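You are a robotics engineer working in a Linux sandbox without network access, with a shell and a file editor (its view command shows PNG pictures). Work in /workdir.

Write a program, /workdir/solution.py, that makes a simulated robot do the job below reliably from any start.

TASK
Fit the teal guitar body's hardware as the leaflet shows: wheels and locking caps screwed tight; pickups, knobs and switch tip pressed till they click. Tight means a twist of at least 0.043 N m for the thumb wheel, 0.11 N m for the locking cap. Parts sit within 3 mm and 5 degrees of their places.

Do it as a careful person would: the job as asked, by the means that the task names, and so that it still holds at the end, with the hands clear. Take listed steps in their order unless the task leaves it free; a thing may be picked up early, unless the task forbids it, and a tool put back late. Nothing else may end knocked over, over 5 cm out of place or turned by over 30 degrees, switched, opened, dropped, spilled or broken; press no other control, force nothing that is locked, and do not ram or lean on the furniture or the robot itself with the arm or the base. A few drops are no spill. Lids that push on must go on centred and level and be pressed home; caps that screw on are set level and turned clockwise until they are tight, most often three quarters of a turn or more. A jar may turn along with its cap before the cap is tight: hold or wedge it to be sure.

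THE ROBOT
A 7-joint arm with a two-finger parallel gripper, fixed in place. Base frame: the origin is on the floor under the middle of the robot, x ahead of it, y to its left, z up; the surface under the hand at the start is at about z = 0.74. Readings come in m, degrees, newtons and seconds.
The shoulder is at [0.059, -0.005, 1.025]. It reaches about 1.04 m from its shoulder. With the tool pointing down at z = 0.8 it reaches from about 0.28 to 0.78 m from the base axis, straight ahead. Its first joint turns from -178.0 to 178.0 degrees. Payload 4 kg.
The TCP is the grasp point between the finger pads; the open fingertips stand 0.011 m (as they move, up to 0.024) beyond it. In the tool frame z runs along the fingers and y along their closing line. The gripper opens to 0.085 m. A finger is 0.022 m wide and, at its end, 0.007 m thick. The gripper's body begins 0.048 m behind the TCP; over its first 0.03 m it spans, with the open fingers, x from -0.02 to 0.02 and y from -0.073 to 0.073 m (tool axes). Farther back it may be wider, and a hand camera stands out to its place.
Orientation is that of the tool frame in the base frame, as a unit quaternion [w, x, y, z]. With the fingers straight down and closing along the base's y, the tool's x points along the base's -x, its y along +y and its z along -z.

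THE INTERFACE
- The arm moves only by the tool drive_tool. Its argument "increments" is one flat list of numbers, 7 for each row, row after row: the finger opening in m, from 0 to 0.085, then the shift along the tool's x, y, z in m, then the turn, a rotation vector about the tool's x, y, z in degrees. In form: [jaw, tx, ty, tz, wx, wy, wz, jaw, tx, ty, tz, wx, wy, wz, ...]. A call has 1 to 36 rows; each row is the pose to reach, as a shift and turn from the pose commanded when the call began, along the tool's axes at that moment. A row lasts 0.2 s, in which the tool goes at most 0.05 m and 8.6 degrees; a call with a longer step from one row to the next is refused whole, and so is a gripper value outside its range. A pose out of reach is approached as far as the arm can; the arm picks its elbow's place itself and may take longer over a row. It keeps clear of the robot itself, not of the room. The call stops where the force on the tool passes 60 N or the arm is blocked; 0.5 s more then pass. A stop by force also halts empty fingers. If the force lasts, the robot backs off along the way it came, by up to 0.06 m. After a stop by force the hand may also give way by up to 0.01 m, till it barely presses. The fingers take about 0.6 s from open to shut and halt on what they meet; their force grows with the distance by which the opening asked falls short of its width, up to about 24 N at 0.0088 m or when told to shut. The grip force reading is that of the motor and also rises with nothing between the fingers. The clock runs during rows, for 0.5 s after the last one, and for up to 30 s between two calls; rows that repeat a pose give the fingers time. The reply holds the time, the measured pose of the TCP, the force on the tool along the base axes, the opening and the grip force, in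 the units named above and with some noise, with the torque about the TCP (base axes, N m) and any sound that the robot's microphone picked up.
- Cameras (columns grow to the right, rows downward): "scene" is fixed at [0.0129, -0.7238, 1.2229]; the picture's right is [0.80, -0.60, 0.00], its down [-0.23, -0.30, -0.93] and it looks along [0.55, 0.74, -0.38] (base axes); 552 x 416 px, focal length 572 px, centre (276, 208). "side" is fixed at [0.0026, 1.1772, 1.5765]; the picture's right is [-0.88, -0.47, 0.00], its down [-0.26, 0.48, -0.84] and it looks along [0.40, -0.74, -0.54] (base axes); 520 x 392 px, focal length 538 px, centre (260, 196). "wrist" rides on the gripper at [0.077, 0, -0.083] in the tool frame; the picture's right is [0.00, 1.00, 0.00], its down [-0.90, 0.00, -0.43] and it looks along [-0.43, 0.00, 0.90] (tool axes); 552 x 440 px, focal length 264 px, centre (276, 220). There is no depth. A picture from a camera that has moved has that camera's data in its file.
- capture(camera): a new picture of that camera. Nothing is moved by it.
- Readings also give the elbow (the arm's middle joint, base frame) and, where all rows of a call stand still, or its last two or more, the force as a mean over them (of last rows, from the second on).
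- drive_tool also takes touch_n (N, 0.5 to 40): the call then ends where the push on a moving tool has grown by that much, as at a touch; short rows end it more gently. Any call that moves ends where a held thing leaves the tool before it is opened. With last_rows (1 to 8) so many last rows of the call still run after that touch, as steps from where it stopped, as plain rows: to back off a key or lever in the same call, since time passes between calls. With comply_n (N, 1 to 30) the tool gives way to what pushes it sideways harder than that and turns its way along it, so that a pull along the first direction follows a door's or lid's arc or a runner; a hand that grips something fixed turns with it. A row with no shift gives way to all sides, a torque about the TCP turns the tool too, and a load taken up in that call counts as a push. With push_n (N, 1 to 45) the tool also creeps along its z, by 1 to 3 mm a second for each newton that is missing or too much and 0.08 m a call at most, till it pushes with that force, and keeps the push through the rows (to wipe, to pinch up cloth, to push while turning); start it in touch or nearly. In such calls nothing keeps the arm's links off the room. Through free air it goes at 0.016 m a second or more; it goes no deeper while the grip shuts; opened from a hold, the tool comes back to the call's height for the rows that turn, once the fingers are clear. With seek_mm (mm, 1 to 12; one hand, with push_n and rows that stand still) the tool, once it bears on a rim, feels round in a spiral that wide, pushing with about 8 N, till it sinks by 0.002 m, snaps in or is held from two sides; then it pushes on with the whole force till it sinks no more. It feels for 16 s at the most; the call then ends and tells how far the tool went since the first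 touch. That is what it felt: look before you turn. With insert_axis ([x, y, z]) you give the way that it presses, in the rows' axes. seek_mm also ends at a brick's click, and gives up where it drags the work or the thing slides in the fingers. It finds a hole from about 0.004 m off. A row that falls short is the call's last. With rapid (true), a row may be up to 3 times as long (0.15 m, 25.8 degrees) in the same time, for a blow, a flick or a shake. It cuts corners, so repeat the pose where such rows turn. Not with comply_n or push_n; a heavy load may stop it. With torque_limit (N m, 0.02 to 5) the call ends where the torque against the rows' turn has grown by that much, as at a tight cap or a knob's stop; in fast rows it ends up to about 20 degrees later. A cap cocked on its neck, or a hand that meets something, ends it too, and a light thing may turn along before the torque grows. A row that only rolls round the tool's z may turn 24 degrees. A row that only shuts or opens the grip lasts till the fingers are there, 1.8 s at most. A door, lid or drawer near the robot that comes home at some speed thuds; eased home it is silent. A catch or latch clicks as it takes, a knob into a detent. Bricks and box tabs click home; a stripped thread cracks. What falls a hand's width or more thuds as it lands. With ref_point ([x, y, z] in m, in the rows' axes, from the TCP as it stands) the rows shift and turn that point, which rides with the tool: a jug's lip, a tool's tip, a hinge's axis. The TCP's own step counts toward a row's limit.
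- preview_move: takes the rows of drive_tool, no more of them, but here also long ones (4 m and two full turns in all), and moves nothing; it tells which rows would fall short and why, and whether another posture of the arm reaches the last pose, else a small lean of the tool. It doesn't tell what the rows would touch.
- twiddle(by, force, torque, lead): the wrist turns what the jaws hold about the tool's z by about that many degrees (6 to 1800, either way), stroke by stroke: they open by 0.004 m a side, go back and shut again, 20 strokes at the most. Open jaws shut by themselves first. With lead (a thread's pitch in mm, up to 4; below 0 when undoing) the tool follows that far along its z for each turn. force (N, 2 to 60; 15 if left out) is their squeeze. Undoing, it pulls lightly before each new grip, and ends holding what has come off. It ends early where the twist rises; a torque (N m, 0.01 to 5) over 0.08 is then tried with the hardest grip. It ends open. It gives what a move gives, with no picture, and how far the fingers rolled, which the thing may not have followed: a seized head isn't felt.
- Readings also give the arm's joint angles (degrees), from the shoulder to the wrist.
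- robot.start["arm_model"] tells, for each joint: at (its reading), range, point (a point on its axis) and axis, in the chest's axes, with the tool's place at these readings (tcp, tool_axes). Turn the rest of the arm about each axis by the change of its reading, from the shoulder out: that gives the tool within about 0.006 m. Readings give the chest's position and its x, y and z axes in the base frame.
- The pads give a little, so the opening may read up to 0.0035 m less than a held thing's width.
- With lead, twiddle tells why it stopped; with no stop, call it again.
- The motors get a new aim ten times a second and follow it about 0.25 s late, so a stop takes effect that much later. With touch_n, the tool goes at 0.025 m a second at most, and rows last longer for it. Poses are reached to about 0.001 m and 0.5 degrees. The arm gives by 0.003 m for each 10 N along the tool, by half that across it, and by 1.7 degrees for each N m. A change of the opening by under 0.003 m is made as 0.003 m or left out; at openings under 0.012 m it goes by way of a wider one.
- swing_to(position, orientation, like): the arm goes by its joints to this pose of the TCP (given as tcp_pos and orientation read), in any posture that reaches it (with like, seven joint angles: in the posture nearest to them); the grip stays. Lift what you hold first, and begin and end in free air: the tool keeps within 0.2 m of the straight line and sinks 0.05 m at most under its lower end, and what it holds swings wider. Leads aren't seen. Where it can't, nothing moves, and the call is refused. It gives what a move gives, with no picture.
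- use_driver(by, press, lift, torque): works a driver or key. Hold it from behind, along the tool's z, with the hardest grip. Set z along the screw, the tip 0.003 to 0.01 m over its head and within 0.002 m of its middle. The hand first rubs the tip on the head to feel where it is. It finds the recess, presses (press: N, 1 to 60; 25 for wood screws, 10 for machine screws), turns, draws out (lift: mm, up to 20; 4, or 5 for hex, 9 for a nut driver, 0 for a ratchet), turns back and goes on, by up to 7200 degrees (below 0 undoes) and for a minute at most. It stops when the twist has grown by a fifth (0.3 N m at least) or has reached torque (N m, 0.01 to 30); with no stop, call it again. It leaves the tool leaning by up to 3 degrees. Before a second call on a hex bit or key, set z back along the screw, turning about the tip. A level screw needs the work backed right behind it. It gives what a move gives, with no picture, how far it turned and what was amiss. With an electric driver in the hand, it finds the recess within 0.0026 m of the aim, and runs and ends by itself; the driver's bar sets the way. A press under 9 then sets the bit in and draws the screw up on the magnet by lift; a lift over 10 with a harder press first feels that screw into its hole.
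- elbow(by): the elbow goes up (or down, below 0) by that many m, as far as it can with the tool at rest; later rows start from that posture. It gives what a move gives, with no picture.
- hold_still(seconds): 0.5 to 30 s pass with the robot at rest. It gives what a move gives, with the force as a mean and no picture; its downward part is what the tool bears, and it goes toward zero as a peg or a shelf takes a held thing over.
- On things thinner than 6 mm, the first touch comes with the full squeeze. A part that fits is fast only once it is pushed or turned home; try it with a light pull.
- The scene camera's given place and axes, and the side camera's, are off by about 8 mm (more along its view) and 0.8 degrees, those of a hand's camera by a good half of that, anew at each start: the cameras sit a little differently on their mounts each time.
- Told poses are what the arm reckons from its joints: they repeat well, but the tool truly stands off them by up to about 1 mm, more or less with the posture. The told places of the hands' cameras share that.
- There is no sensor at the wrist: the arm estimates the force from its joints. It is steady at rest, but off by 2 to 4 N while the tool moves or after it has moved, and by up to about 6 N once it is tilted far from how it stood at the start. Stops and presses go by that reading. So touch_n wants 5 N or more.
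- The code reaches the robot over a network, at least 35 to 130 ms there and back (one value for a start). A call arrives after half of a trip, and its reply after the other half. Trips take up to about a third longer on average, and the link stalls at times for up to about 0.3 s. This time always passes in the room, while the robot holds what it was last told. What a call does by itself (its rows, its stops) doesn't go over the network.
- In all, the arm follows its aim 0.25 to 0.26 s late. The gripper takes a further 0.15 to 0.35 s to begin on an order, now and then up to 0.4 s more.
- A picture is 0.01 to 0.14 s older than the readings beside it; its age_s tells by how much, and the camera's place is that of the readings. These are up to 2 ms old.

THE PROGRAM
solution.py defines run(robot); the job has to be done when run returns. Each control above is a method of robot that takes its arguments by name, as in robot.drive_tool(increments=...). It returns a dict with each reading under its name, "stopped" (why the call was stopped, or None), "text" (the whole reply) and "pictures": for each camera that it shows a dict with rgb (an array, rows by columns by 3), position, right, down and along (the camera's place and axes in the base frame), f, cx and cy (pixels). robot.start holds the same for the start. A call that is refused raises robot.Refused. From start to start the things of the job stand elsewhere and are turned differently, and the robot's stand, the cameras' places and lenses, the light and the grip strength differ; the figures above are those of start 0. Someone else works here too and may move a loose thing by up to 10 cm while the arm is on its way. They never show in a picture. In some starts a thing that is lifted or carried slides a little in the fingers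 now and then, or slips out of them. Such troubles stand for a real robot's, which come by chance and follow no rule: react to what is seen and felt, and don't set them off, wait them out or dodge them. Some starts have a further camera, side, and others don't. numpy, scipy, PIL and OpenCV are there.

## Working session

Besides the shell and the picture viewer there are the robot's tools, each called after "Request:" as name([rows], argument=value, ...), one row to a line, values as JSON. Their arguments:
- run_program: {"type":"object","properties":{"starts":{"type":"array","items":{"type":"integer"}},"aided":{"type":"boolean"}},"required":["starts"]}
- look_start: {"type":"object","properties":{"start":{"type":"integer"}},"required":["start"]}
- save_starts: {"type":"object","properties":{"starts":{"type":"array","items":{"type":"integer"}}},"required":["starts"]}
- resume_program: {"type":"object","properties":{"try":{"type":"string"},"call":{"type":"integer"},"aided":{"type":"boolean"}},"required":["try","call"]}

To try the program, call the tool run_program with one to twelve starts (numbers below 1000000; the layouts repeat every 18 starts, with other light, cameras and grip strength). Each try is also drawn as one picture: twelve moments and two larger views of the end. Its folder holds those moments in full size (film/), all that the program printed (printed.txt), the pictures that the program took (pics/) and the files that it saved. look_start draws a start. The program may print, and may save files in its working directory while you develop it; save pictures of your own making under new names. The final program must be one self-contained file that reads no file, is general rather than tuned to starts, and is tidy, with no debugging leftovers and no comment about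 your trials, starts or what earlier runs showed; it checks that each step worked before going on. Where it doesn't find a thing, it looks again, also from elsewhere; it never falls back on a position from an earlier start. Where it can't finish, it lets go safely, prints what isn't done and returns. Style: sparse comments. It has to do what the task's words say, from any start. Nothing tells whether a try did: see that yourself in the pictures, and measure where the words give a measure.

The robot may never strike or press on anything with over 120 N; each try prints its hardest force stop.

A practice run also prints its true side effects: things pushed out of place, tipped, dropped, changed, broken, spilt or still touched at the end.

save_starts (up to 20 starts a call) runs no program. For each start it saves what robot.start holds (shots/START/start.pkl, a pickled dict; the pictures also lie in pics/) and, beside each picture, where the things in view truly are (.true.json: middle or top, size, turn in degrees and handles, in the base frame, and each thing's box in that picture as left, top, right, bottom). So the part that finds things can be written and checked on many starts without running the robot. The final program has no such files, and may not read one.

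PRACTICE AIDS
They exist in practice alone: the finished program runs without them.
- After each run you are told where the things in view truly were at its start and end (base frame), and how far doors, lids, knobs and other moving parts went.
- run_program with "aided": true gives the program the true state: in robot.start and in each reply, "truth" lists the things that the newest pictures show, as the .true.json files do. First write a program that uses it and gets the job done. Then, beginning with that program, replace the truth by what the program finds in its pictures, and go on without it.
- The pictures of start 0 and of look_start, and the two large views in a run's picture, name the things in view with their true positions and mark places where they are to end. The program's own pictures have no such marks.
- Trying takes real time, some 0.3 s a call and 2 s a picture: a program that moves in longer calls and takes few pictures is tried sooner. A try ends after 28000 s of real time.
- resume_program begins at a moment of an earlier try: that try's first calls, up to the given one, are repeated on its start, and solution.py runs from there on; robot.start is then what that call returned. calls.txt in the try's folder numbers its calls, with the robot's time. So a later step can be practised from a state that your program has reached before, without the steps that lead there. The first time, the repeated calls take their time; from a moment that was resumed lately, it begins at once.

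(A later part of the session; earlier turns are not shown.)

```bash
cd /workdir && cat src/b_body.py src/c_table.py src/d_hand.py
```

```text
# ---------------------------------------------------------------- pictures

class View:
    """A wrist picture with the camera's pose, corrected for how the camera sits on its mount."""

    def __init__(self, picture, mount):
        self.image = picture["rgb"].astype(np.float32)
        axes = np.array([picture["right"], picture["down"], picture["along"]], float).T
        self.told = np.array(picture["position"], float), Rotation.from_matrix(axes).as_matrix()
        self.f = picture["f"]
        self.centre = np.array([picture["cx"], picture["cy"]]) - 0.5
        self.hand = self.scene = None
        self.remount(mount)

    def remount(self, mount):
        self.eye = self.told[0] + self.told[1] @ mount[:3]
        self.axes = self.told[1] @ spin(mount[3:])

    def project(self, X):
        d = (X - self.eye) @ self.axes
        return self.centre + self.f * d[..., :2] / np.maximum(d[..., 2:], 1e-3)

    def sample(self, q, image=None):
        image = self.image if image is None else image
        flat = q.reshape(-1, 2).astype(np.float32)
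        grid = np.pad(flat, ((0, -len(flat) % 256), (0, 0))).reshape(-1, 256, 2)
        out = cv2.remap(image, grid, None, cv2.INTER_LINEAR, borderMode=cv2.BORDER_REPLICATE)
        return out.reshape(-1, *image.shape[2:])[:len(flat)].reshape(q.shape[:-1] + image.shape[2:])

    def clear(self, q):
        """Which image points lie in the picture and off the open fingers."""
        u, v = np.abs(q[..., 0] - self.centre[0]), q[..., 1]
        limit = np.where(u < 68, 375, 250 + np.maximum(u - 135, 0) * 0.6)
        return (u < self.centre[0] - 4) & (v > 4) & (v < limit)

    def shows(self, P):
        """Which points lie in the picture with nothing known in front of them."""
        q = self.project(P)
        if self.hand is None:
            shown = self.clear(q)
        else:
            shown = (np.abs(q - self.centre) < self.centre - 4).all(1) & ~behind_fingers(self.eye, P, *self.hand)
        if self.scene is not None:
            ray = P[:, None] + unit(self.eye - P)[:, None] * (0.7 * MM * np.arange(1, 11)[:, None] ** 2)
            shown &= (ray[..., 2] > read_map(self.scene, ray) - 0.003).all(1)
        return shown

    def normals(self, P, T):
        """Image points and image normals of edge points with tangents T."""
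        q = self.project(P)
        t = unit(self.project(P + 1e-4 * T) - q)
        return q, np.stack([t[..., 1], -t[..., 0]], -1)

    def edges(self, q, n, reach, contrast):
        """The offset along n, and the strength, of the best edge near each image point."""
        s = np.arange(-reach - 1.5, reach + 1.51, 0.5)
        line = q[:, None] + n[:, None] * s[:, None]
        side = np.stack([-n[:, 1], n[:, 0]], -1)[:, None]
        profile = sum(self.sample(line + k * side) for k in (-1, 0, 1)) / 3
        g, s = contrast(profile[:, 2:] - profile[:, :-2], profile), s[1:-1]
        peak = np.zeros(g.shape, bool)
        peak[:, 2:-2] = (g[:, 2:-2] >= g[:, 1:-3]) & (g[:, 2:-2] >= g[:, 3:-1])
        worth = np.sqrt(np.maximum(g, 0)) * peak * np.exp(-0.5 * (s / reach) ** 2)
        k, i = np.clip(worth.argmax(1), 2, len(s) - 3), np.arange(len(q))
        w = np.maximum(g[i[:, None], k[:, None] + np.arange(-2, 3)] - 0.5 * g[i, k, None], 0)
        return s[k] + 0.5 * (w @ np.arange(-2, 3)) / (w.sum(1) + 1e-9), g[i, k] * (worth.max(1) > 0)


def tealness(rgb):
    return (rgb[..., 1] + rgb[..., 2]) / 2 - rgb[..., 0]


def solve(residuals, prior, stiffness, rounds=4, tolerance=0.6):
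    """Robust Gauss-Newton; each parameter is also drawn towards its prior with a stiffness."""
    x = np.zeros(len(prior))
    r0 = residuals(x)
    J = np.stack([(residuals(h) - r0) / 1e-5 for h in 1e-5 * np.eye(len(x))], 1)
    for _ in range(rounds):
        w = 1 / (1 + ((r0 + J @ x) / tolerance) ** 2)
        H = (J.T * w) @ J + np.diag(stiffness ** 2)
        x = np.linalg.solve(H, stiffness ** 2 * prior - (J.T * w) @ r0)
    return x, r0 + J @ x


# The table is mapped from above on this grid.
CELL = 1.5 * MM
GRID_X, GRID_Y = np.arange(0.15, 1.05, CELL), np.arange(-0.8, 0.8, CELL)
GRID = np.stack(np.meshgrid(GRID_X, GRID_Y, indexing="ij"), -1)


def to_cells(P):
    return (np.asarray(P)[..., :2] - (GRID_X[0], GRID_Y[0])) / CELL


def fill(canvas, outline, value):
    corners = np.round(to_cells(outline)[:, ::-1] * 16).astype(np.int32)
    return cv2.fillPoly(canvas, [corners], float(value), shift=4)


def from_above(view, z):
    """The picture laid on a level plane, and where that is valid."""
    q = view.project(np.dstack([GRID, np.full(GRID.shape[:2], z)]))
    return view.sample(q), view.clear(q)


# ---------------------------------------------------------------- the guitar body

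# Body frame: on its top at the middle of the rear pickup's cavity, x towards the neck.
OUTLINE = MM * np.array([
    (201.9, 34.2), (205.2, 52.2), (208.0, 67.0), (207.5, 79.0), (203.3, 96.7), (195.1, 107.8),
    (177.4, 117.9), (141.5, 125.5), (114.6, 121.6), (102.7, 118.4), (78.7, 111.4), (48.6, 101.9),
    (27.2, 104.7), (6.2, 114.1), (-11.8, 122.4), (-35.9, 133.7), (-77.7, 150.2), (-98.1, 151.9),
    (-109.3, 150.6), (-141.8, 141.7), (-156.3, 132.7), (-165.0, 125.8), (-176.4, 111.2),
    (-185.1, 96.4), (-191.2, 81.3), (-201.6, 42.9), (-203.2, 10.0), (-203.3, -2.0),
    (-200.6, -37.9), (-198.1, -55.8), (-191.0, -79.6), (-181.0, -103.4), (-169.9, -121.4),
    (-161.7, -129.6), (-155.7, -133.7), (-147.0, -139.3), (-132.0, -146.0), (-117.2, -151.0),
    (-93.4, -155.6), (-75.6, -155.3), (-45.7, -148.1), (-27.8, -141.3), (-6.6, -129.1),
    (26.4, -107.9), (41.4, -104.5), (50.5, -104.7), (62.6, -105.4), (86.7, -110.6),
    (113.6, -119.2), (143.4, -119.0), (164.5, -113.2), (175.3, -104.2), (177.0, -101.3),
    (176.5, -92.0), (169.9, -83.7), (155.0, -72.0), (146.7, -60.2), (144.2, -50.8),
    (146.6, -44.9), (155.3, -39.5), (173.5, -37.1), (182.5, -37.8)])
BODY_HEIGHT = 42 * MM
SWITCH = (154, 84)


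def rectangle(x, y, length, width):
    return MM * np.array([(x + a * length / 2, y + b * width / 2)
                          for a, b in ((1, -1), (1, 1), (-1, 1), (-1, -1))])


CAVITIES = [rectangle(0, 0, 39.6, 71.5), rectangle(92, 0, 39.6, 71.5)]
NECK_POCKET = rectangle(160, 0, 60.6, 56.3)


def lifted(P, z=0.0):
    return np.column_stack([P, np.full(len(P), z)])


def body_edges():
    """Points where the teal top ends, their outward normals, and which are on the outline."""
    s = np.r_[0, np.cumsum(norm(np.diff(OUTLINE, axis=0), axis=1))]
    curve, s = CubicSpline(s, OUTLINE), np.arange(0.004, s[-1], 0.006)
    P, N = [lifted(curve(s))], [lifted(unit(curve(s, 1))[:, ::-1] * (1, -1))]
    for corners, sides in ((CAVITIES[0], range(4)), (CAVITIES[1], range(4)), (NECK_POCKET, (1, 2, 3))):
        for k in sides:
            a, b = corners[k - 4], corners[k - 3]
            P.append(lifted(a + np.linspace(0.1, 0.9, 12)[:, None] * (b - a)))
            N.append(lifted(np.tile(unit(b - a)[::-1] * (-1, 1), (12, 1))))
    ring = np.array([bearing(a) for a in range(0, 360, 15)])
    P.append(MM * (17.3 * ring + (*SWITCH, 1)))
    N.append(-ring)
    P = np.vstack(P)
    return P, np.vstack(N), np.arange(len(P)) < len(s)


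class Body:
    POINTS, NORMALS, OUTER = body_edges()

    def __init__(self, p, R):
        self.p, self.R = p, R

    def at(self, x, y, z=0.0):
        return self.p + self.R @ (MM * np.array([x, y, z], float))

    def world(self, P):
        return lifted(P) @ self.R.T + self.p

    def sightings(self, view, reach):
        P, N = self.POINTS @ self.R.T + self.p, self.NORMALS @ self.R.T
        q, n = view.normals(P, np.cross(UP, N))
        n *= np.sign(((view.project(P + MM * N) - q) * n).sum(1))[:, None]
        use = view.shows(P) & (norm(P - view.eye, axis=1) < 0.45)
        use &= ~self.OUTER | (((view.eye - P) * N).sum(1) < 0)
        if not use.any():
            return self.POINTS[use], q[use], n[use], 0
        offset, strength = view.edges(q[use], n[use], reach, lambda d, _: -tealness(d))
        found = strength > 7
        return self.POINTS[use][found], (q[use] + n[use] * offset[:, None])[found], n[use][found], use.sum()

    def fit(self, views, reaches, mount=None):
        """Refines the body's pose, and the camera's mount if given; returns the share of its edges found."""
        share = 1.0
        for reach in reaches:
            seen = [self.sightings(view, reach) for view in views]
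            expected = sum(s[3] for s in seen)
            if expected < 12:
                break

            def residuals(x):
                R, out = spin(x[3] * UP) @ self.R, []
                for view, (P, e, n, _) in zip(views, seen):
                    if mount is not None:
                        view.remount(mount + x[4:])
                    out.append(((view.project(P @ R.T + self.p + x[:3]) - e) * n).sum(1))
                return np.concatenate(out)

            prior = np.zeros(4)
            stiffness = np.array([2000, 2000, 10000 if reach > 4 or len(views) < 3 else 300, 300.0])
            if mount is not None:
                prior = np.r_[0, 0, TABLE + BODY_HEIGHT - self.p[2], 0, -mount]
                stiffness = np.r_[stiffness, [300] * 3, [200] * 3]
            x, r = solve(residuals, prior, stiffness, 8, max(0.4, reach / 4))
            self.p, self.R = self.p + x[:3], spin(x[3] * UP) @ self.R
            if mount is not None:
                mount += x[4:]
                for view in views:
                    view.remount(mount)
            share = np.sum(np.abs(r) < 1) / expected
        return share


def find_body(views):
    """The body's rough pose from the teal patch that it makes on the table."""
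    votes = np.zeros(GRID.shape[:2], np.float32)
    count = np.full(GRID.shape[:2], 1e-3, np.float32)
    for view in views:
        rgb, valid = from_above(view, TABLE + BODY_HEIGHT)
        votes += valid & (tealness(rgb) > 0.3 * rgb[..., 1] + 5)
        count += valid
    teal = cv2.morphologyEx((votes / count > 0.4).astype(np.uint8), cv2.MORPH_OPEN, np.ones((7, 7)))
    labels, found = ndimage.label(teal)
    if not found:
        return None
    teal = ndimage.binary_fill_holes(labels == 1 + np.bincount(labels.ravel())[1:].argmax())
    moments = cv2.moments(OUTLINE.astype(np.float32))
    middle = np.array([moments["m10"], moments["m01"], 0]) / moments["m00"]
    centre = np.r_[GRID[teal].mean(0), TABLE + BODY_HEIGHT]

    def overlap(body):
        shape = fill(np.zeros(teal.shape, np.uint8), body.world(OUTLINE), 1) > 0
        return (shape & teal).sum() / (shape | teal).sum()

    best = max((Body(centre - turn(UP, a) @ middle, turn(UP, a)) for a in range(0, 360, 2)), key=overlap)
    return best if overlap(best) > 0.6 else None
# ---------------------------------------------------------------- the table

BOARD = 9 * MM
# What stands up from the body: x, y, radius and height in mm.
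STANDING = [(-48, 37, 5, 20), (-48, -37, 5, 20), (-96, 41, 8, 24), (-96, -41, 8, 24),
            (-38, -90, 6, 11), (-70, -130, 6, 11), (-100, -87, 6, 11), (-134, -121, 6, 11),
            (*SWITCH, 7, 18)]


def disc(radius):
    size = 2 * int(round(radius / CELL)) + 1
    return cv2.getStructuringElement(cv2.MORPH_ELLIPSE, (size, size))


def grown(mask, radius):
    return cv2.dilate(mask.astype(np.uint8), disc(radius)) > 0


def opened(mask, radius):
    return grown(~grown(~mask, radius), radius)


def circle(radius, n=24):
    return radius * np.array([bearing(a)[:2] for a in np.arange(n) * 360 / n])


def read_map(grid, P):
    i = np.clip(np.round(to_cells(P)).astype(int), 0, np.array(grid.shape) - 1)
    return grid[i[..., 0], i[..., 1]]


def median_of(layers):
    """The median over layers in which NaN marks what was not seen."""
    layers = np.sort(layers, axis=0)
    n = np.isfinite(layers).sum(0, keepdims=True)
    middle = np.take_along_axis(layers, (n - 1) // 2, 0) + np.take_along_axis(layers, n // 2, 0)
    return np.nan_to_num(middle[0] / 2)


def mosaic(views):
    """The log colours of the table from above, with the pictures' exposures evened out."""
    layers = [from_above(view, TABLE + BOARD) for view in views]
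    layers = np.array([np.where(valid[..., None], np.log(image + 2), np.nan) for image, valid in layers])
    for _ in range(6):
        few = layers[:, ::8, ::8]
        layers -= np.nanmedian(few - median_of(few), axis=(1, 2), keepdims=True)
    return cv2.blur(median_of(layers), (3, 3))


def stroke(angle, length, thickness=1):
    half = int(length / 2 / CELL)
    end = np.round(half * bearing(angle)[1::-1]).astype(int)
    return cv2.line(np.zeros((2 * half + 1,) * 2, np.uint8), tuple(half - end), tuple(half + end), 1, thickness)


class Table:
    """A map of the bare table, the boards and the leaflet, and of what stands out from them."""

    def __init__(self, views, body):
        colour = mosaic(views)
        on_body = fill(np.zeros(colour.shape[:2], np.uint8), body.world(OUTLINE), 1) > 0
        colour -= self.lighting(colour, on_body)
        light, warmth = colour.mean(-1), colour[..., 0] - colour[..., 2]
        labels, _ = ndimage.label(opened((np.abs(warmth) < 0.1) & (np.abs(light) < 0.2), 0.006))
        self.bare = np.isin(labels, labels[grown(on_body, 0.08)]) & (labels > 0)
        hull = cv2.convexHull(GRID[self.bare].astype(np.float32))[:, 0]
        self.top = grown(fill(np.zeros(light.shape, np.uint8), hull, 1), 0.004)
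        self.ground = np.full(light.shape, TABLE, np.float32)
        self.clutter = (grown(on_body, 0.012) & grown(~on_body, 0.008) | grown(~self.top, 0.008)).astype(np.uint8)
        self.corners = np.zeros_like(self.clutter)
        self.add_boards((warmth > 0.3) & (colour[..., 0] > -0.1) & ~grown(on_body, 0.005))
        self.add_leaflet(light, GRID[..., 0] > body.p[0] + 0.1)
        for x, y, radius, _ in STANDING:
            fill(self.clutter, body.at(x, y)[:2] + circle((radius + 9) * MM), 1)
        for cavity in (*CAVITIES, NECK_POCKET):
            self.clutter |= grown(fill(np.zeros_like(self.clutter), body.world(cavity), 1), 0.008)
        self.level = np.where(on_body, body.p[2] + 0.005, TABLE + 0.011)
        self.odd = self.oddness(views) * self.top

    @staticmethod
    def lighting(colour, on_body):
        """The bare table's colour as a smooth surface, grown outwards from around the body."""
        x, y = np.moveaxis(GRID - GRID[on_body].mean(0), -1, 0)
        terms = np.stack([x ** 0, x, y, x * x, x * y, y * y], -1).astype(np.float32)
        distance = cv2.distanceTransform((~on_body).astype(np.uint8), cv2.DIST_L2, 3) * CELL
        plain = (distance > 0.03) & (np.abs(colour[..., 0] - colour[..., 2]) < 0.2) & (colour[..., 1] > 1)
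        smooth = np.median(colour[plain & (distance < 0.07) & (x > -0.1)], axis=0)
        for reach in (0.1, 0.15, 0.2, 0.3, 0.4, 0.6):
            use = plain & (distance < reach) & (np.abs(colour - smooth).max(-1) < 0.13)
            A = terms[use][::7]
            smooth = terms @ np.linalg.solve(A.T @ A + np.diag([0, 1, 1, 1, 1, 1]), A.T @ colour[use][::7])
        return smooth

    def add_boards(self, wood):
        """Two boards hold hardware; any other wood belongs to another job."""
        def slab(angle, margin):
            corners = rectangle(0, 0, 270 + margin, 140 + margin) @ turn(UP, angle)[:2, :2].T / CELL + 130
            return cv2.fillPoly(np.zeros((261, 261), np.float32),
                                [np.round(16 * corners[:, ::-1]).astype(np.int32)], 1.0, shift=4)

        angles = range(-20, 21)
        scores = np.array([cv2.filter2D(wood.astype(np.float32), -1, 4 * slab(a, -1) - 3 * slab(a, 30),
                                        borderType=cv2.BORDER_CONSTANT) / slab(a, 0).sum() for a in angles])
        for _ in range(2):
            k, i, j = np.unravel_index(scores.argmax(), scores.shape)
            if scores[k, i, j] > 0.5:
                corners = GRID[i, j] + rectangle(0, 0, 270, 140) @ turn(UP, angles[k])[:2, :2].T
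                fill(self.ground, corners, TABLE + BOARD)
                for corner in corners:
                    fill(self.corners, corner + circle(0.013), 1)
                scores[:, norm(GRID - GRID[i, j], axis=-1) < 0.14] = 0
        other = opened(~opened(~wood | (self.ground > TABLE + MM), 0.009), 0.035)
        self.ground[grown(other, 0.008)] = TABLE + BOARD
        self.clutter[grown(other, 0.018)] = 1

    def add_leaflet(self, light, beyond):
        """The leaflet leans back from a line that has bare table before it and paper behind."""
        foot = (np.roll(light, -4, 0) > np.roll(light, 7, 0) + 0.13) & np.roll(self.bare, 9, 0) & beyond
        foot = (foot & (np.roll(self.ground, -9, 0) <= TABLE + MM)).astype(np.float32)
        scores = {angle: cv2.filter2D(foot, -1, stroke(angle + 90, 0.42, 3).astype(np.float32),
                                      borderType=cv2.BORDER_CONSTANT) for angle in range(-40, 41, 2)}
        angle = max(scores, key=lambda a: scores[a].max())
        middle = GRID[scores[angle] > 0.97 * scores[angle].max()].mean(0)
        depth, across, _ = np.moveaxis((GRID - middle) @ turn(UP, angle)[:2], -1, 0)
        under = (np.abs(across) < 0.22) & (depth > -0.002) & (depth < 0.25)
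        self.ground[under] = TABLE + np.clip(2 * depth[under] + 0.02, 0, 0.275)
        self.top &= ~((np.abs(across) < 0.225 + 0.4 * depth) & (depth > -0.008))

    def oddness(self, views):
        layers = []
        for view in views:
            plain = cv2.medianBlur(view.image.astype(np.uint8), 31).astype(np.float32)
            odd = np.minimum(np.abs(np.log((view.image + 20) / (plain + 20))).max(-1), 0.4)
            q = view.project(np.dstack([GRID, self.level]))
            layers.append(cv2.GaussianBlur(np.where(view.clear(q), view.sample(q, odd), np.nan), (9, 9), 2.2))
        odd = median_of(layers)
        lines = [cv2.morphologyEx(odd, cv2.MORPH_OPEN, stroke(angle + lean, 0.125))
                 for angle in (0, 90) for lean in range(-8, 9, 2)]
        return odd - 0.7 * np.max(lines, axis=0)

    def heights(self, body):
        """The height of everything but the hardware."""
        heights = fill(self.ground.copy(), body.world(OUTLINE), body.p[2])
        for cavity in (*CAVITIES, NECK_POCKET):
            fill(heights, body.world(cavity), body.p[2] - 0.018)
        for x, y, radius, height in STANDING:
            fill(heights, body.at(x, y)[:2] + circle(radius * MM), body.p[2] + height * MM)
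        return heights

    def blobs(self, before=None, near=None):
        """Places where a part may lie, the likeliest first: what is new since an earlier map, and near a place."""
        peaks = (self.odd > 0.04) & (self.odd == cv2.dilate(self.odd, disc(0.015)))
        peaks &= norm(GRID - SHOULDER[:2], axis=-1) < 0.97
        worth = self.odd * np.where(self.clutter, 0.25, np.where(self.corners, 0.55, 1))
        if before is not None:
            worth = worth + 3 * np.maximum(self.odd - cv2.dilate(before.odd, disc(0.003)) - 0.02, 0)
        worth = worth * np.where(grown(~self.top, 0.02), 0.2, 1)
        if near is not None:
            worth = worth / (1 + (norm(GRID - near[:2], axis=-1) / 0.15) ** 2)
        return np.dstack([GRID, self.level])[peaks][np.argsort(-worth[peaks])]
# ---------------------------------------------------------------- room for the hand

# A finger's thickness at distances behind its tip, in mm; its backing is narrower than its pad.
FINGER = np.array([(0, 7.5), (4, 7.5), (4.5, 12), (11, 13.5), (24, 17), (38, 24), (50, 33), (58, 45)])


def hand_points(jaw):
    """Points on the hand in the tool frame, and the clearance that each needs."""
    points, tip = [], tip_length(jaw) / MM
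    for back in (0, 4.5, 8, 13, 18, 24, 31, 38, 44, 50, 58):
        for x in np.linspace(-11, 11, 9 if back < 18 else 5) * (1 if back < 38 else 1.3):
            thick = np.interp(back if abs(x) < 9 or back > 30 else 0, *FINGER.T)
            for out in (0, thick / 2, thick):
                y = min(jaw / MM / 2 + out, 73)
                points += [(x, side * y, tip - back, 0.06 * back) for side in (-1, 1)]
    knuckle = 64 + 110 * jaw
    points += [(x, y, z, 5) for x in (-20, 20) for y in np.linspace(-knuckle, knuckle, 9) for z in (-55, -78)]
    points += [(x, y, z, 6) for x, z in ((55, -70), (87, -77), (99, -96), (-48, -77)) for y in range(-48, 49, 16)]
    points += [(*circle(47, 12)[k], z, 8) for k in range(12) for z in (-110, -170, -230)]
    points = MM * np.array(points)
    return points[:, :3], points[:, 3]


def behind_fingers(eye, P, p, R, jaw):
    eye, ray = (eye - p) @ R, (P - eye) @ R
    t = (np.linspace(-0.012, 0.012, 7) - eye[0]) / np.minimum(ray[:, :1], -1e-6)
    _, y, z = np.moveaxis(eye + t[..., None] * ray[:, None], -1, 0)
    back, out = (tip_length(jaw) - z) / MM, (np.abs(y) - jaw / 2) / MM
    finger = (back > -1) & (out > -0.6) & (out < np.interp(back, *FINGER.T) + 3)
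    return ((t < 1) & (finger | (back > 45))).any(1)


def clearance(heights, p, R, hand):
    P = hand[0] @ R.T + p
    return float((P[:, 2] - read_map(heights, P) - hand[1]).min())


def sees(p, R, P):
    """How far off the picture's best part the points lie with the tool at a pose; below 1 is in view."""
    d = ((P - p) @ R - CAMERA) @ turn([0, 1, 0], -25.5)
    u, v = np.abs(d[:, 1] / d[:, 2]), -d[:, 0] / d[:, 2]
    below = np.where(u < 0.22, 0.5, 0.08 + np.maximum(u - 0.55, 0) * 0.6)
    return float(np.max([u / 0.95, -v / 0.75, (v + 0.3) / (below + 0.3)])) if d[:, 2].min() > 0 else 9.0


def viewpoints(target, heights, size=0.03, twist=0):
    """Up to four tool poses from which the camera sees a place from different sides."""
    hand, poses, facing = hand_points(0.085), [], azimuth(target)
    around = target + lifted(circle(size, 6))
    for side in (45, 135, 225, 315):
        options = []
        for out, up, penalty in ((0.11, 0.16, 0), (0.07, 0.19, 1), (0.11, 0.24, 2), (0.15, 0.16, 3)):
            for swerve in (0, 25, -25, 50, -50):
                eye = target + out * bearing(facing + side + twist + swerve) + up * UP
                for yaw in (0, 40, -40, 80, -80):
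                    for tilt in (0, 15, 30, 45):
                        p, R = camera_pose(eye, facing + yaw, tilt)
                        off = sees(p, R, around)
                        if off < 1:
                            options.append((penalty + abs(swerve) / 40 + abs(yaw) / 200 + off / 2, p, R))
        for _, p, R in sorted(options, key=lambda option: option[0]):
            if (posture(p, R) and p[2] > max(target[2], TABLE + BODY_HEIGHT) + 0.035
                    and clearance(heights, p, R, hand) > 0.025
                    and all(norm(p + R @ CAMERA - q - S @ CAMERA) > 0.05 for q, S in poses)):
                poses.append((p, R))
                break
    return poses
```

```bash
cd /workdir && cat src/e_parts.py src/f_match.py src/g_grasp.py; cat build.py t_dev.py
```

```text
# ---------------------------------------------------------------- the hardware's shapes

def box(x, y, length, width):
    return rectangle(x, y, length, width) / MM


def bobbin(x, length, radius):
    ring = circle(radius, 16) @ turn(UP, 11.25)[:2, :2].T
    return ring + np.column_stack([np.full(16, x), np.sign(ring[:, 1]) * (length / 2 - radius)])


SIGHTS = unit(np.random.default_rng(0).normal(size=(500, 3)))


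def prism(outline, bottom, top, chamfer=0.0):
    """A solid's edge points (place, tangent, the two faces' normals, 1 if only seen in silhouette)."""
    a = lifted(outline)
    b = np.roll(a, -1, 0)
    normals, edges = np.cross(unit(b - a), UP), []

    def steps(length):
        count = max(1, round(length / (3.5 if length < 20 else 7)))
        return (np.arange(count) + 0.5) / count

    for k, n in enumerate(normals):
        for t in steps(norm(b[k] - a[k])):
            for shift, face in ((bottom * UP, -UP), (top * UP - chamfer * n, UP)):
                edges.append((a[k] + t * (b[k] - a[k]) + shift, np.cross(UP, n), face, n, 0 * UP))
        for t in steps(top - bottom):
            smooth = n @ normals[k - 1] > 0.8
            edges.append((a[k] + (bottom + t * (top - bottom)) * UP, UP, normals[k - 1], n, smooth * UP))
    faces = np.vstack([normals, UP, -UP]), np.r_[(a * normals).sum(1), top, -bottom]
    return np.array(edges), faces, np.vstack([a + bottom * UP, a + top * UP])


def ring(centre, radius, facing):
    facing = np.array(facing, float)
    across = np.cross(facing, (0, 1, 0))
    spokes = circle(1, int(np.clip(3 * radius, 6, 16))) @ np.array([across, np.cross(facing, across)])
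    return np.array([(centre + radius * n, np.cross(facing, n), facing, facing, 0 * UP) for n in spokes])


class Shape:
    """Prisms with rings marked on them, given in mm from the underside and kept in m from the middle."""

    def __init__(self, prisms, rings, width, grip, painted=1, sure=0.57, flats=None):
        edges, self.solids, corners = zip(*prisms)
        self.width, self.round, self.sure = width * MM, len(prisms) == 1, sure
        self.painted = sum(map(len, edges[:painted]))
        P, self.T, self.A, self.B, smooth = np.moveaxis(np.vstack([*edges, *rings]), 1, 0)
        self.smooth = smooth.any(1)
        self.covered = np.array([self.blocked(P, d) & (not self.round) for d in SIGHTS])
        corners = MM * np.vstack(corners)
        self.height = corners[:, 2].max()
        self.P = MM * P - self.height / 2 * UP
        self.hull = corners[ConvexHull(corners).vertices] - self.height / 2 * UP
        self.reach = norm(self.hull, axis=1).max()
        self.grip = MM * np.linspace(*grip, 12) - self.height / 2
        # Where jaws can close from the underside to the top: the thickness there, and places along the part.
        self.flats = (MM * flats[0], MM * np.array(flats[1])) if flats else (self.height, np.zeros(1))

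    def blocked(self, P, direction):
        hit = np.zeros(len(P), bool)
        for normals, offsets in self.solids:
            rate = normals @ direction
            t = (offsets - 0.3 - P @ normals.T) / rate
            hit |= np.maximum(t[:, rate < 0].max(1), 0) < t[:, rate > 0].min(1)
        return hit

    def visible(self, p, R, eye):
        """The edge points that show from a place, and how well each can be expected to show."""
        eye = (eye - p) @ R
        a, b = ((eye - self.P) * self.A).sum(1), ((eye - self.P) * self.B).sum(1)
        shown = np.where(self.smooth, a * b < 0, np.maximum(a, b) > 0.12 * norm(eye))
        shown &= ~self.covered[(SIGHTS @ eye).argmax()]
        lit = np.maximum((a > 0) * (self.A @ R[2]), (b > 0) * (self.B @ R[2]))
        return np.flatnonzero(shown), np.where(lit[shown] > 0.4, 1.0, 0.4)

    def attitudes(self, like=None):
        """Ways to lie on a level surface or, given a rough attitude, also to lean on something."""
        if self.round:
            return [turn(UP, yaw) @ turn([0, 1, 0], tilt) for tilt in range(0, 181, 18)
                    for yaw in np.linspace(0, 360, 1 + int(22 * np.sin(np.radians(tilt))), endpoint=False)]
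        rolls = (0, 90, 180, 270)
        yaws, poses = range(0, 180, 6), [(roll, 0) for roll in rolls]
        if like is not None:
            yaws = heading(like[:, 1]) - 90 + np.arange(-16, 17, 4)
            poses += [(roll + lean, 0) for roll in rolls for lean in (-20, 20, 45)]
            poses += [(roll, pitch) for roll in rolls for pitch in (-10, 10)]
            poses += [(roll, pitch) for roll in (0, 180) for pitch in (-30, -20, 20, 30)]
            poses += [(roll, pitch) for roll in (-15, 15) for pitch in (-10, 10)]
        return [turn(UP, yaw) @ turn([1, 0, 0], pitch) @ turn([0, 1, 0], roll)
                for roll, pitch in poses for yaw in yaws]


def turned_part(radius, height, chamfer, rings, **more):
    rings = [ring(z * UP, r, UP if z else -UP) for z, r in rings]
    return Shape([prism(circle(radius), 0, height, chamfer)], rings, 2 * radius, **more)


def bar(beam, saddles, rings, width, span, height, bore, **more):
    """A beam that merges into an eye at each end."""
    end = beam[2][:, 1].max()
    eyes = [prism(circle(width / 2, 16) + (0, y), 0, height) for y in (-span / 2, span / 2)]
    eyes = [(edges[np.abs(edges[:, 0, 1]) > end + 0.5], *rest) for edges, *rest in eyes]
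    beam = (beam[0][np.abs(beam[0][:, 0, 1]) < end - 0.5], *beam[1:])
    bores = [ring((0, y, z), bore, UP if z else -UP) for y in (-span / 2, span / 2) for z in (0, height)]
    return Shape([beam, *saddles, *eyes], rings + bores, width, **more)


STRINGS = 10.4 * (np.arange(6) - 2.5)
WHEEL = turned_part(10.3, 8, 0.1, [(0, 2.5), (8, 2.5)], grip=(1.5, 8))
CAP = turned_part(8.8, 14, 0.8, [(0, 3.3)], grip=(3, 13))
KNOB = turned_part(12.3, 14, 0.75, [(0, 3.3), (14.4, 7)], grip=(3, 13))
TIP = turned_part(5.9, 17, 0.8, [(0, 2.3)], grip=(3, 16))
BRIDGE = bar(prism(box(0, 0, 13.4, 64.5), 0, 8.6), [prism(box(0, y, 5.2, 7.7), 8.6, 12.7) for y in STRINGS],
             [], 13.7, 74, 8.9, 2.6, grip=(2, 8.6), flats=(8.9, (43, -43)))
TAILPIECE = bar(prism(box(0, 0, 16, 69), 0.8, 11.2), [],
                [ring((9 * x, y, 6), 1.3, (x, 0, 0)) for x in (-1, 1) for y in STRINGS],
                17.6, 82, 11.9, 3.2, grip=(2.5, 10), flats=(12, (0, 20, -20, 40, -40)))
PICKUP = Shape([prism(box(0, 0, 44, 88), 19, 21.5), prism(bobbin(-9, 68, 8.8), 21.5, 30.2),
                prism(bobbin(9, 68, 8.8), 21.5, 30.2), prism(box(0, 0, 37, 69), 0, 19)],
               [ring((x, y, 30.3), 2.2, UP) for x in (-9, 9) for y in STRINGS], 35.7, (23.5, 30),
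               painted=3, sure=0.52)

# Ranges of warmth (log of red over blue) and of lightness against the surroundings.
BRASS, CHROME = ((0.5, 9), (0.3, 9)), ((-0.3, 0.5), (0.35, 9))
BLACK, CREAM = ((-0.4, 0.5), (0, 0.72)), ((0, 0.65), (0.78, 9))
KINDS = {"thumb wheel": (WHEEL, BRASS, 2), "saddle bridge": (BRIDGE, CHROME, 1),
         "stop tailpiece": (TAILPIECE, CHROME, 1), "locking cap": (CAP, CHROME, 2),
         "black pickup": (PICKUP, BLACK, 1), "cream pickup": (PICKUP, CREAM, 1),
         "volume knob": (KNOB, BRASS, 2), "tone knob": (KNOB, BLACK, 2), "switch tip": (TIP, CREAM, 1)}


class Part:
    def __init__(self, kind, p, R, score=1.0):
        self.kind, self.shape, self.score = kind, KINDS[kind][0], score
        self.p, self.R, self.seat, self.tried = p, R, None, []

    def place(self, p, R):
        self.p, self.R = p, R

    @property
    def tilt(self):
        return angle_between(self.R[:, 2], UP)

    @property
    def upright(self):
        return self.R[2, 2] > 0 and np.ptp(self.shape.hull[:, :2] @ self.R[2, :2]) < 0.0025

    def level(self):
        self.R = turn(UP, heading(self.R[:, 1]) - 90)

    def corners(self):
        return self.shape.hull @ self.R.T + self.p

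    def distance(self, point):
        """How far a point lies outside the part's outline, seen from above."""
        outline = cv2.convexHull((self.corners()[:, :2] / MM).astype(np.float32))
        return -MM * cv2.pointPolygonTest(outline, (point[0] / MM, point[1] / MM), True)

    def stamp(self, heights):
        corners = self.corners()
        shape = fill(np.zeros_like(heights), corners[ConvexHull(corners[:, :2]).vertices], corners[:, 2].max())
        np.maximum(heights, shape, out=heights)
# ---------------------------------------------------------------- finding a shape in pictures

def contrast(difference, profile):
    return norm(difference / (profile.mean(1, keepdims=True) + 25), axis=-1)


def outline_in(view, shape, p, R, reach):
    """The shape's edge points in a view: which, their weights, and where the picture has edges there."""
    k, weight = shape.visible(p, R, view.eye)
    P = shape.P[k] @ R.T + p
    q, n = view.normals(P, shape.T[k] @ R.T)
    use = view.shows(P)
    k, weight, q, n = k[use], weight[use], q[use], n[use]
    if not len(k):
        return k, weight, q, n, weight, weight
    return (k, weight, q, n, *view.edges(q, n, reach, contrast))


def refine(views, shape, p, R, reaches=(4, 3, 2, 1.5), stiffness=(200,) * 3 + (3,) * 3):
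    """Draws a pose onto the pictures' edges; the stiffness, along the part's axes, holds it back."""
    p0, R0 = p, R
    for reach in reaches:
        seen = [outline_in(view, shape, p, R, reach) for view in views]

        def residuals(x):
            S, out = spin(R0 @ x[3:]) @ R, []
            for view, (k, weight, q, n, offset, strength) in zip(views, seen):
                off = ((view.project(shape.P[k] @ S.T + p + R0 @ x[:3]) - q) * n).sum(1) - offset
                out.append(off * np.sqrt(weight * np.clip(strength / 0.25 - 0.1, 0, 1)))
            return np.concatenate(out)

        prior = np.r_[(p0 - p) @ R0, rotvec(R0 @ R.T) @ R0]
        x, _ = solve(residuals, prior, np.array(stiffness, float), 5, reach / 3)
        p, R = p + R0 @ x[:3], spin(R0 @ x[3:]) @ R
    return p, R


def evidence(views, shape, p, R):
    """How much of the shape's edges the pictures show (0 to 1), and of how many."""
    found = total = 0.0
    for view in views:
        _, weight, _, _, offset, strength = outline_in(view, shape, p, R, 1.5)
        found += weight @ (np.clip(strength / 0.12 - 0.25, 0, 1) * np.exp(-(offset / 1.1) ** 2))
        total += weight.sum()
    return found / max(total, 12 * len(views) + 8), total


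class Patch:
    """Edge maps of the pictures, laid on a level plane around a place."""
    STEP, HALF, BINS = 1.3 * MM, 100, 8

    def __init__(self, views, target, ground):
        self.views, self.ground = views, ground
        self.middle = np.r_[target[:2], ground + 0.015]
        s = self.STEP * np.arange(-self.HALF, self.HALF + 0.1, 0.5)
        plane = self.middle + np.stack([*np.meshgrid(s, s, indexing="ij"), np.zeros((len(s),) * 2)], -1)
        self.maps = []
        for view in views:
            q = view.project(plane)
            gx, gy = np.gradient(cv2.GaussianBlur(np.log(view.sample(q) + 25), (0, 0), 0.8), axis=(0, 1))
            xx, yy, xy = (gx * gx).sum(-1), (gy * gy).sum(-1), (gx * gy).sum(-1)
            size, angle = np.sqrt(xx + yy), np.arctan2(2 * xy, xx - yy) / 2
            size = size / (size + 0.06) * np.minimum(size / (1.6 * cv2.blur(size, (9, 9)) + 0.01), 1)
            maps = np.array([cv2.GaussianBlur(cv2.dilate(size * np.cos(angle - a) ** 8, np.ones((3, 3))), (0, 0), 1.3)
                             for a in np.arange(self.BINS) * np.pi / self.BINS], np.float32)
            self.maps.append(np.where(view.clear(q), maps - 0.5 * maps.mean(0), 0.08)[:, ::2, ::2].copy())

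    def scan(self, shape, poses, radius, count):
        """The best few of some poses, each shifted to where it fits best."""
        r, pad = int(radius / self.STEP), 7
        windows = [sliding_window_view(m, (2 * (r + pad) + 1,) * 2, (1, 2)) for m in self.maps]
        lifts, found = MM * np.arange(-9, 10, 3), []
        for p, R in poses:
            score, total = np.zeros((len(lifts), 2 * r + 1, 2 * r + 1), np.float32), 0
            for view, window in zip(self.views, windows):
                k, weight = (a[::1 + len(shape.P) // 300] for a in shape.visible(p, R, view.eye))
                ray, T = shape.P[k] @ R.T + p - view.eye, shape.T[k] @ R.T
                flat = view.eye + ray * (self.middle[2] - view.eye[2]) / ray[:, 2:] - self.middle
                i, j = np.round(flat[:, :2] / self.STEP).astype(int).T + self.HALF - r - pad
                T = T - ray * T[:, 2:] / ray[:, 2:]
                b = np.round(np.arctan2(T[:, 0], -T[:, 1]) / np.pi * self.BINS).astype(int) % self.BINS
                edge = window.shape[1] - 1
                votes = np.tensordot(weight.astype(np.float32), window[b, i.clip(0, edge), j.clip(0, edge)], 1)
                total += weight.sum()
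                slope = (p - view.eye)[:2] / (view.eye - p)[2] / self.STEP
                for n, (i, j) in enumerate(pad + np.round(lifts[:, None] * slope).astype(int).clip(-pad, pad)):
                    score[n] += votes[i:i + 2 * r + 1, j:j + 2 * r + 1]
            n, i, j = np.unravel_index(score.argmax(), score.shape)
            found.append((score.max() / total ** 0.75, p + ((i - r) * self.STEP, (j - r) * self.STEP, lifts[n]), R))
        best = []
        for _, p, R in sorted(found, key=lambda f: -f[0]):
            if len(best) < count and all(norm(p - q) > 0.008 or R[:, 2] @ S[:, 2] < 0.93 for q, S in best):
                best.append((p, R))
        return best

    def search(self, shape):
        """Likely poses of a shape that covers the place."""
        resting = [(np.r_[self.middle[:2], self.ground - (shape.hull @ R[2]).min()], R) for R in shape.attitudes()]
        poses = self.scan(shape, resting, 0.9 * shape.reach + 0.008, 5)
        if not shape.round:
            rough = poses[:1] + [(p, R) for p, R in poses if norm(p - poses[0][0]) > 0.015][:1]
            poses = [pose for p, R in rough
                     for pose in self.scan(shape, [(p, S) for S in shape.attitudes(R)], 0.012, 4)]
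        poses = [refine(self.views, shape, p, R) for p, R in poses]
        return poses + [refine(self.views, shape, p, R * (-1, 1, -1), (2, 1.5)) for p, R in poses[:2]]


def has_colour(views, shape, p, R, colour):
    tones = []
    for view in views:
        k, eye = shape.visible(p, R, view.eye)[0], unit((view.eye - p) @ R)
        k = k[(k < shape.painted) & ~shape.smooth[k]]
        P = np.vstack([(shape.P[k] - 0.002 * other[k])[(face[k] @ eye > 0.3) & (face[k] @ R[2] > 0.4)]
                       for face, other in ((shape.A, shape.B), (shape.B, shape.A))])
        q = view.project(P @ R.T + p)
        if view.clear(q).any():
            rgb = view.sample(q[view.clear(q)]) + 3
            around = np.median(view.sample(view.project(p + lifted(circle(shape.reach + 0.015)))).max(1))
            tones.append(np.median([np.log(rgb[:, 0] / rgb[:, 2]), rgb.max(1) / around], axis=1))
    return bool(tones) and all(low < v < high for v, (low, high) in zip(np.median(tones, axis=0), colour))


def underside(views, shape, p, R):
< truncated lines 289-301 >
...ject(middle + spots @ R.T)).sum(1) + 30)
            if blind:
                slope = (spots + UP) @ np.linalg.lstsq(spots + UP, tone, rcond=None)[0]
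                seen.append((facing, np.std(tone - slope) / 0.1))
            else:
                tone = tone.reshape(13, -1)
                dark = np.median(np.median(tone[-3:], axis=0) - tone, axis=1)
                if dark[:3].mean() > 0.2:
                    seen.append((facing, dark[4:8].mean() / dark[:3].mean() / 0.33))
    facing, look = np.array(seen).T
    return np.average(look, weights=facing ** 5)


def recognise(views, target, ground, heights, known):
    """The parts that lie at a place, apart from those known already."""
    patch, options = Patch(views, target, float(read_map(ground, target))), []
    floor, roof = cv2.erode(ground, disc(0.0045)), cv2.dilate(heights, disc(0.0045))
    for view in views:
        view.scene = floor
    for shape in (WHEEL, CAP, KNOB, TIP, BRIDGE, TAILPIECE, PICKUP):
        for p, R in patch.search(shape):
            share, total = evidence(views, shape, p, R)
            corners = shape.hull @ R.T + p
            if corners[:, 2].min() < read_map(floor, corners).min() - 0.004:
                continue
            share *= min(total / (22 * len(views)), 1)
            share -= 0.06 * ((corners[:, 2] - read_map(floor, corners)).min() < -0.004)
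            share -= 0.12 * ((corners[:, 2] - read_map(roof, corners)).min() > 0.004)
            if share > shape.sure - 0.08:
                options += [((share - 0.3) * total, Part(kind, p, R, share)) for kind, (form, colour, _) in KINDS.items()
                            if form is shape and has_colour(views, shape, p, R, colour)]
    found = []
    for _, part in sorted(options, key=lambda option: -option[0]):
        if all(other.distance(part.p) > 0.002 and part.distance(other.p) > 0.002 for other in known + found):
            found.append(part)
    for part in found:
        if part.shape in (CAP, TIP, WHEEL, TAILPIECE):
            flipped = part.R * (-1, 1, -1)
            if underside(views, part.shape, part.p, flipped) > underside(views, part.shape, part.p, part.R):
                part.place(*refine(views, part.shape, part.p, flipped, (2, 1.5)))
    return found
# ---------------------------------------------------------------- grasps

def stance(shape, S):
    """How to hold the tool to set down a part that sits in it as S, and how far from upright that leaves it."""
    axis = S[:, 2]
    if shape.round and abs(axis[1]) > 0.5:
        return tool_axes(0), 110
    if shape.round or axis[2] < -0.5:
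        pitch = heading([-axis[2], axis[0]])
        spare = 0.45 * heading([shape.height, shape.width]) if shape.round else 3
        for rest in (0, 90, 180):
            wanted = pitch - rest * np.sign(pitch)
            tilt = np.clip(wanted, -36, 50)
            if abs(wanted - tilt) <= spare or rest == 180:
                return tool_axes(0, tilt), rest + 2 * abs(wanted - tilt)
    tilt = wrap(heading(S[::2, 1]), 180)
    if abs(tilt) > 12:
        return tool_axes(0, tilt), 100
    # A bar on its side is rolled on its edge until it leans towards its underside.
    R = max((turn([1, 0, 0], roll) @ tool_axes(0, tilt) for roll in (-47, 47)), key=lambda R: (R @ axis)[2])
    return R, 20 if abs(axis[1]) > 0.5 else 90


def sides(part):
    """Closing lines in the part's frame, each with the part's width and the lines that the pads may bear on."""
    shape, (X, Y, _) = part.shape, np.eye(3)
    line, span = shape.grip[:, None] * UP, np.linspace(-0.4, 0.4, 12)[:, None] * shape.width
    if shape.round:
        level = heading(part.R[2]) + 90
        ways = [(bearing(level + a), shape.width, [line]) for a in range(0, 180, 15)]
        ways.append((UP, shape.height, [span * bearing(level + 90)]))
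    else:
        thickness, places = shape.flats
        ways = [(X, shape.width, [line + y * Y for y in (0, 0.02, -0.02)]),
                (UP, thickness, [span * X + y * Y + (thickness - shape.height) / 2 * UP for y in places])]
    if shape is PICKUP and part.tilt < 45:
        ways.append((Y, 0.068, [line]))
    return [(sign * across, width, lines) for across, width, lines in ways for sign in (1, -1)]


def attitudes(part):
    """Tool attitudes for gripping: as the part would sit in the jaws, as approached, and the misfit's cost."""
    for across, width, lines in sides(part):
        closing = part.R @ across
        incline = np.degrees(np.arcsin(np.clip(closing[2], -1, 1)))
        if abs(incline) > 50:
            continue
        down = unit(closing[2] * closing - UP)
        square = np.column_stack([np.cross(closing, down), closing, down])
        eased = np.clip(incline, -25, 25)
        misfits = [(0, 0)] + [(eased, 0)] * int(abs(eased) > 4)
        if not part.shape.round and width < 0.05:
            misfits += [(eased, skew) for skew in (-50, -25, 25, 50)]
        for tilt in (0, 10, 20, 28, 36, 43, 50, -10, -20, -28, -36):
            aligned = square @ turn([0, 1, 0], tilt)
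            for roll, skew in misfits:
                R = turn(UP, skew) @ turn(square[:, 0], roll) @ aligned
                if angle_between(R[:, 2], -UP) < 52:
                    opening = (width + 0.022 * np.sin(np.radians(abs(skew)))) / np.cos(np.radians(skew))
                    opening += part.shape.height * np.sin(np.radians(abs(roll)))
                    yield aligned, R, width, opening, lines, abs(tilt) / 40 + abs(roll) / 20 + abs(skew) / 8


class Grasp:
    """A tool pose and opening; offset and axes tell how the part then sits in the tool frame."""

    def __init__(self, p, R, jaw, width, offset, axes, straight):
        self.p, self.R, self.jaw, self.width = p, R, jaw, width
        self.offset, self.axes, self.straight = offset, axes, straight


def plan_grasp(part, heights, tried=()):
    """The best grasp: from straight above if the part stands upright, else one that can stand it up."""
    shape, options = part.shape, []
    spots = MM * np.array([(x, 0, -back) for x in (0, 4, -4, 8, -8, 12, -12) for back in (-3, -2, -1, 1, 3, 5, 7, 9, 11, 13)])
    for aligned, R, width, opening, lines, cost in attitudes(part):
        joints = posture(part.p - 0.02 * R[:, 2], R)
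        if joints is None:
            continue
        S, tip = aligned.T @ part.R, tip_length(width)
        cost += abs(joints[6]) / 200 + 3 * sum(np.trace(R.T @ T) > 2.8 for T in tried)
        if part.upright and S[2, 2] < -0.999 and R[2, 2] < -0.999 and opening == width == shape.width:
            offset = (tip + shape.grip[0]) * UP
            options.append((cost, part.p - R @ offset, R, opening, width, offset, S, True))
        T, left = stance(shape, S)
        cost += 4 + left / 12 + 6 * (left > 60 and left > part.tilt - 30)
        corners = np.array([(-0.011, 0, tip), (0.011, 0, tip)])
        for line in lines:
            contact = spots[:, None] + (line - line.mean(0)) @ S.T
            inset = np.minimum(0.011 - np.abs(contact[..., 0]), -contact[..., 2])
            held = np.clip(inset / 0.002, 0, 1).mean(1) * norm(line[-1] - line[0])
            offsets = spots + tip * UP - S @ line.mean(0)
            below = shape.grip[0] - ((corners - offsets[:, None]) @ S[:, 2]).min(1)
            below *= left < 60 and S[2, 2] < -0.3
            flaws = np.maximum(0.007 - held, 0) / 0.002 + np.maximum(below - 0.002, 0) / 0.003
            flaws += np.abs(spots[:, 0]) / 0.012 + abs(line[0, 1]) / 0.02 * (not shape.round)
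            if abs(T[2, 1]) > 0.3:
                # The edge that it is rolled on has to reach the table before the lower finger does.
                finger = (corners @ T[2]).min() - (width / 2 + 0.008) * abs(T[2, 1])
                flaws += np.maximum(offsets @ T[2] + (shape.hull @ (T @ S)[2]).min() - finger, 0) / 0.0003
            good = (held > 0.002) & (below < (0.008 if part.tilt > 60 else 0.001))
            p = part.p + part.R @ line.mean(0) - (spots + tip * UP) @ R.T
            options += [(cost + flaws[k], p[k], R, opening, width, offsets[k], S, False) for k in np.flatnonzero(good)]
    rooms = [(0, 0.014, 0.0045), (0.7, 0.012, 0.003), (2, 0.008, 0.0015), (4, 0.006, 0)]
    maps, hands = [cv2.dilate(heights, disc(room[2])) for room in rooms], {}
    for _, k, n in sorted((option[0] + room[0], k, n) for k, option in enumerate(options)
                          for n, room in enumerate(rooms)):
        _, p, R, opening, width, offset, S, straight = options[k]
        jaw = round(min(opening + rooms[n][1], 0.085), 3)
        if (jaw, width) not in hands:
            hands[jaw, width] = [np.concatenate(pair) for pair in zip(hand_points(jaw), hand_points(width))]
        if clearance(maps[n], p, R, hands[jaw, width]) > 0.0003 and posture(p, R) and posture(p + 0.04 * UP, R):
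            return Grasp(p, R, jaw, width, offset, S, straight)
    return None


def can_stand_up(spot, top, heights):
    """Whether the hand can come in aslant, from its top, for a round part that lies at a spot."""
    hand, p = hand_points(0.035), spot + 0.03 * UP + 0.015 * top
    return all(any(posture(p, R) and clearance(heights, p, R, hand) > 0
                   for R in (tool_axes(heading(-top) + swerve, 43), tool_axes(heading(top) + swerve, -36)))
               for swerve in (0, -20, 20))


def plan_rest(shape, grasp, heights, busy, near):
    """A tool pose that sets the held part down on a free, level place from which it is easily taken again."""
    ledge = cv2.morphologyEx(heights, cv2.MORPH_GRADIENT, np.ones((3, 3))) > MM
    room = cv2.distanceTransform((~(busy | ledge)).astype(np.uint8), cv2.DIST_L2, 3) * CELL
    spots = np.dstack([GRID, heights])[::6, ::6].reshape(-1, 3)
    radius = norm((spots - SHOULDER)[:, :2], axis=1)
    spots = spots[(radius > 0.36) & (radius < 0.66) & (read_map(room, spots) > 0.012)]
    cost = 4 * norm((spots - near)[:, :2], axis=1) + 60 * np.maximum(spots[:, 2] - TABLE - BOARD, 0)
    T, options = stance(shape, grasp.axes)[0], []
    S = T @ grasp.axes
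    corners, lying = shape.hull @ S.T, shape.round and abs(S[2, 2]) < 0.7
    for yaw in range(-180, 180, 20):
        outline = np.vstack([corners, corners / 2])[:, :2] @ turn(UP, yaw)[:2, :2].T
        gap = read_map(room, spots[:, None, :2] + outline).min(1)
        swerve = np.abs(wrap(yaw - np.degrees(np.arctan2(spots[:, 1], spots[:, 0])))) / 200
        options += [(c, yaw, k) for k, c in enumerate(cost + swerve - np.minimum(gap, 0.035) / 0.012)
                    if gap[k] > 0.006]
    wide, hand, upright = cv2.dilate(heights, disc(0.006)), hand_points(grasp.width + 0.014), hand_points(0.05)
    for _, yaw, k in sorted(options):
        R = turn(UP, yaw) @ T
        p = spots[k] - corners[:, 2].min() * UP - R @ grasp.offset
        if (posture(p, R) and posture(p + 0.06 * UP, R)
                and clearance(wide, p, R, hand) > min(clearance(0 * wide[:2, :2], p - spots[k], R, hand), 0) - MM
                and clearance(wide, spots[k] + 0.05 * UP, tool_axes(azimuth(p)), upright) > 0
                and (not lying or can_stand_up(spots[k], bearing(yaw + heading(S[:, 2])), wide))):
            return p, R
    return None
import sys
open('solution.py','w').write('\n\n'.join(open(f).read() for f in sys.argv[1:]))
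# ---- development logging only
import pickle,traceback,time as _time
LOG=open('log.txt','w')
def log(*a): print(*a,file=LOG,flush=True)
def fmt(v,n=3):
    if isinstance(v,Part): return f"<{v.kind} {v.p.round(4).tolist()} T{v.tilt:.0f} s{v.score:.2f}>"
    if isinstance(v,Seat): return f"[{v.kind} {v.x},{v.y}]"
    if isinstance(v,Grasp): return f"G(straight={v.straight} tilt{angle_between(v.R[:,2],-UP):.0f} yaw{heading(v.R[:,0]):.0f} jaw{v.jaw} off{(v.offset*1e3).round(1).tolist()})"
    if isinstance(v,View): return 'V'
    if isinstance(v,np.ndarray): return str(v.round(4).tolist()) if v.size<4 else 'A'
    if isinstance(v,(list,tuple)): return '('+' '.join(fmt(x) for x in v[:6])+')'
    if isinstance(v,(float,np.floating)): return f"{v:.4f}"
    return str(v) if isinstance(v,(int,str,bool,np.bool_,type(None))) else '_'
class Spy:
    def __init__(s,r): s.r=r; s.start=r.start; s.Refused=r.Refused; s.n=0; s.pics=0; s.t=0; s.truth=[]; s.F=None
    def __getattr__(s,n):
        def f(**k):
            d=getattr(s.r,n)(**k); s.n+=1
            if n=='capture': s.pics+=1; s.truth=d.get('truth',[])
            else:
                s.t=d['time']; ex=[l[:75] for l in d['text'].split('\n') if l.startswith(('heard','stopped','fingers rolled','row','fell'))]
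                if n=='twiddle' or 'push_n' in k or any('changed by as much' not in l for l in ex): log('      !',n,k.get('push_n',''),d['tcp_pos'],d['grip_width'],d['wrist_force'],ex)
            return d
        return f
DEPTH=[0]
def trace(cls,name,extra=None):
    g=getattr(cls,name)
    def f(self,*a,**k):
        r=self.robot; head=f"{'  '*DEPTH[0]}c{r.n} p{r.pics} {name} {' '.join(fmt(x) for x in a)}"; DEPTH[0]+=1
        if name in ('fit','fetch','set_on','put_down','search','screw','recover','press_on_top'): log(head); head=None
        try: out=g(self,*a,**k)
        except Exception as e: log(f"{'  '*DEPTH[0]}{name} RAISED {type(e).__name__} {e}"); raise
        finally: DEPTH[0]-=1
        if head: log(head,'->',fmt(out),extra(self,*a) if extra else '')
        return out
    setattr(cls,name,f)
def state(s): pickle.dump(dict(mount=s.mount,body=(s.body.p,s.body.R),parts=[(p.kind,p.p,p.R,p.seat and SEATS.index(p.seat)) for p in s.parts],table={k:(v.astype(np.float32) if v.dtype==float else v) for k,v in vars(s.table).items()}),open(f'state{s.robot.n}.pkl','wb'))
def rel(s,*a):
    if not s.held: return ''
    d=(s.held_pose()[0]-s.body.p)@s.body.R*1e3; q=min(SEATS,key=lambda q:norm(d[:2]-(q.x,q.y))); o=s.body.R@(d-(q.x,q.y,0))@s.arm.R
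    return f"tool xy {o[:2].round(1)} h {d[2]-s.held.shape.height*500:.1f} F{s.arm.reply['wrist_force']}" if norm(o[:2])<6 else ''
for n in ('fit','fetch','set_on','put_down','search','screw','recover','press_on_top','look_at','look_in_hand','rise'): trace(Fitter,n)
trace(Fitter,'pick',lambda s,*a:f"w{s.arm.width} j{np.round(s.arm.joints).tolist()}"); trace(Fitter,'feel_down',rel)
trace(Fitter,'height_on',lambda s,*a:fmt(getattr(s,'fitinfo',None)))
trace(Fitter,'map_table',lambda s:(state(s),fmt(s.body.p),(s.mount*1e3).round(1).tolist()))
_fit=Fitter.fit
def fit2(s,seat):
    if DEV.get('states'): state(s)
    _fit(s,seat)
Fitter.fit=fit2
SH=[1]; _bf=Body.fit
def bf(*a):
    SH[0]=_bf(*a); return SH[0]
Body.fit=bf
_mb=Fitter.measure_body
def mb(s,v,*a):
    p=s.body.p; ok=_mb(s,v,*a)
    if not ok or norm(s.body.p-p)>.0015 or SH[0]<.6: log('      body',ok,round(SH[0],2),((s.body.p-p)*1e3).round(1))
    return ok
Fitter.measure_body=mb
DEV={'states':True}
_run=run
def run(robot):
    spy=Spy(robot); t=_time.time()
    try: _run(spy)
    except Exception: log(traceback.format_exc()); print(traceback.format_exc()[-400:])
    log('END',spy.n,spy.pics,spy.t,round(_time.time()-t))
```

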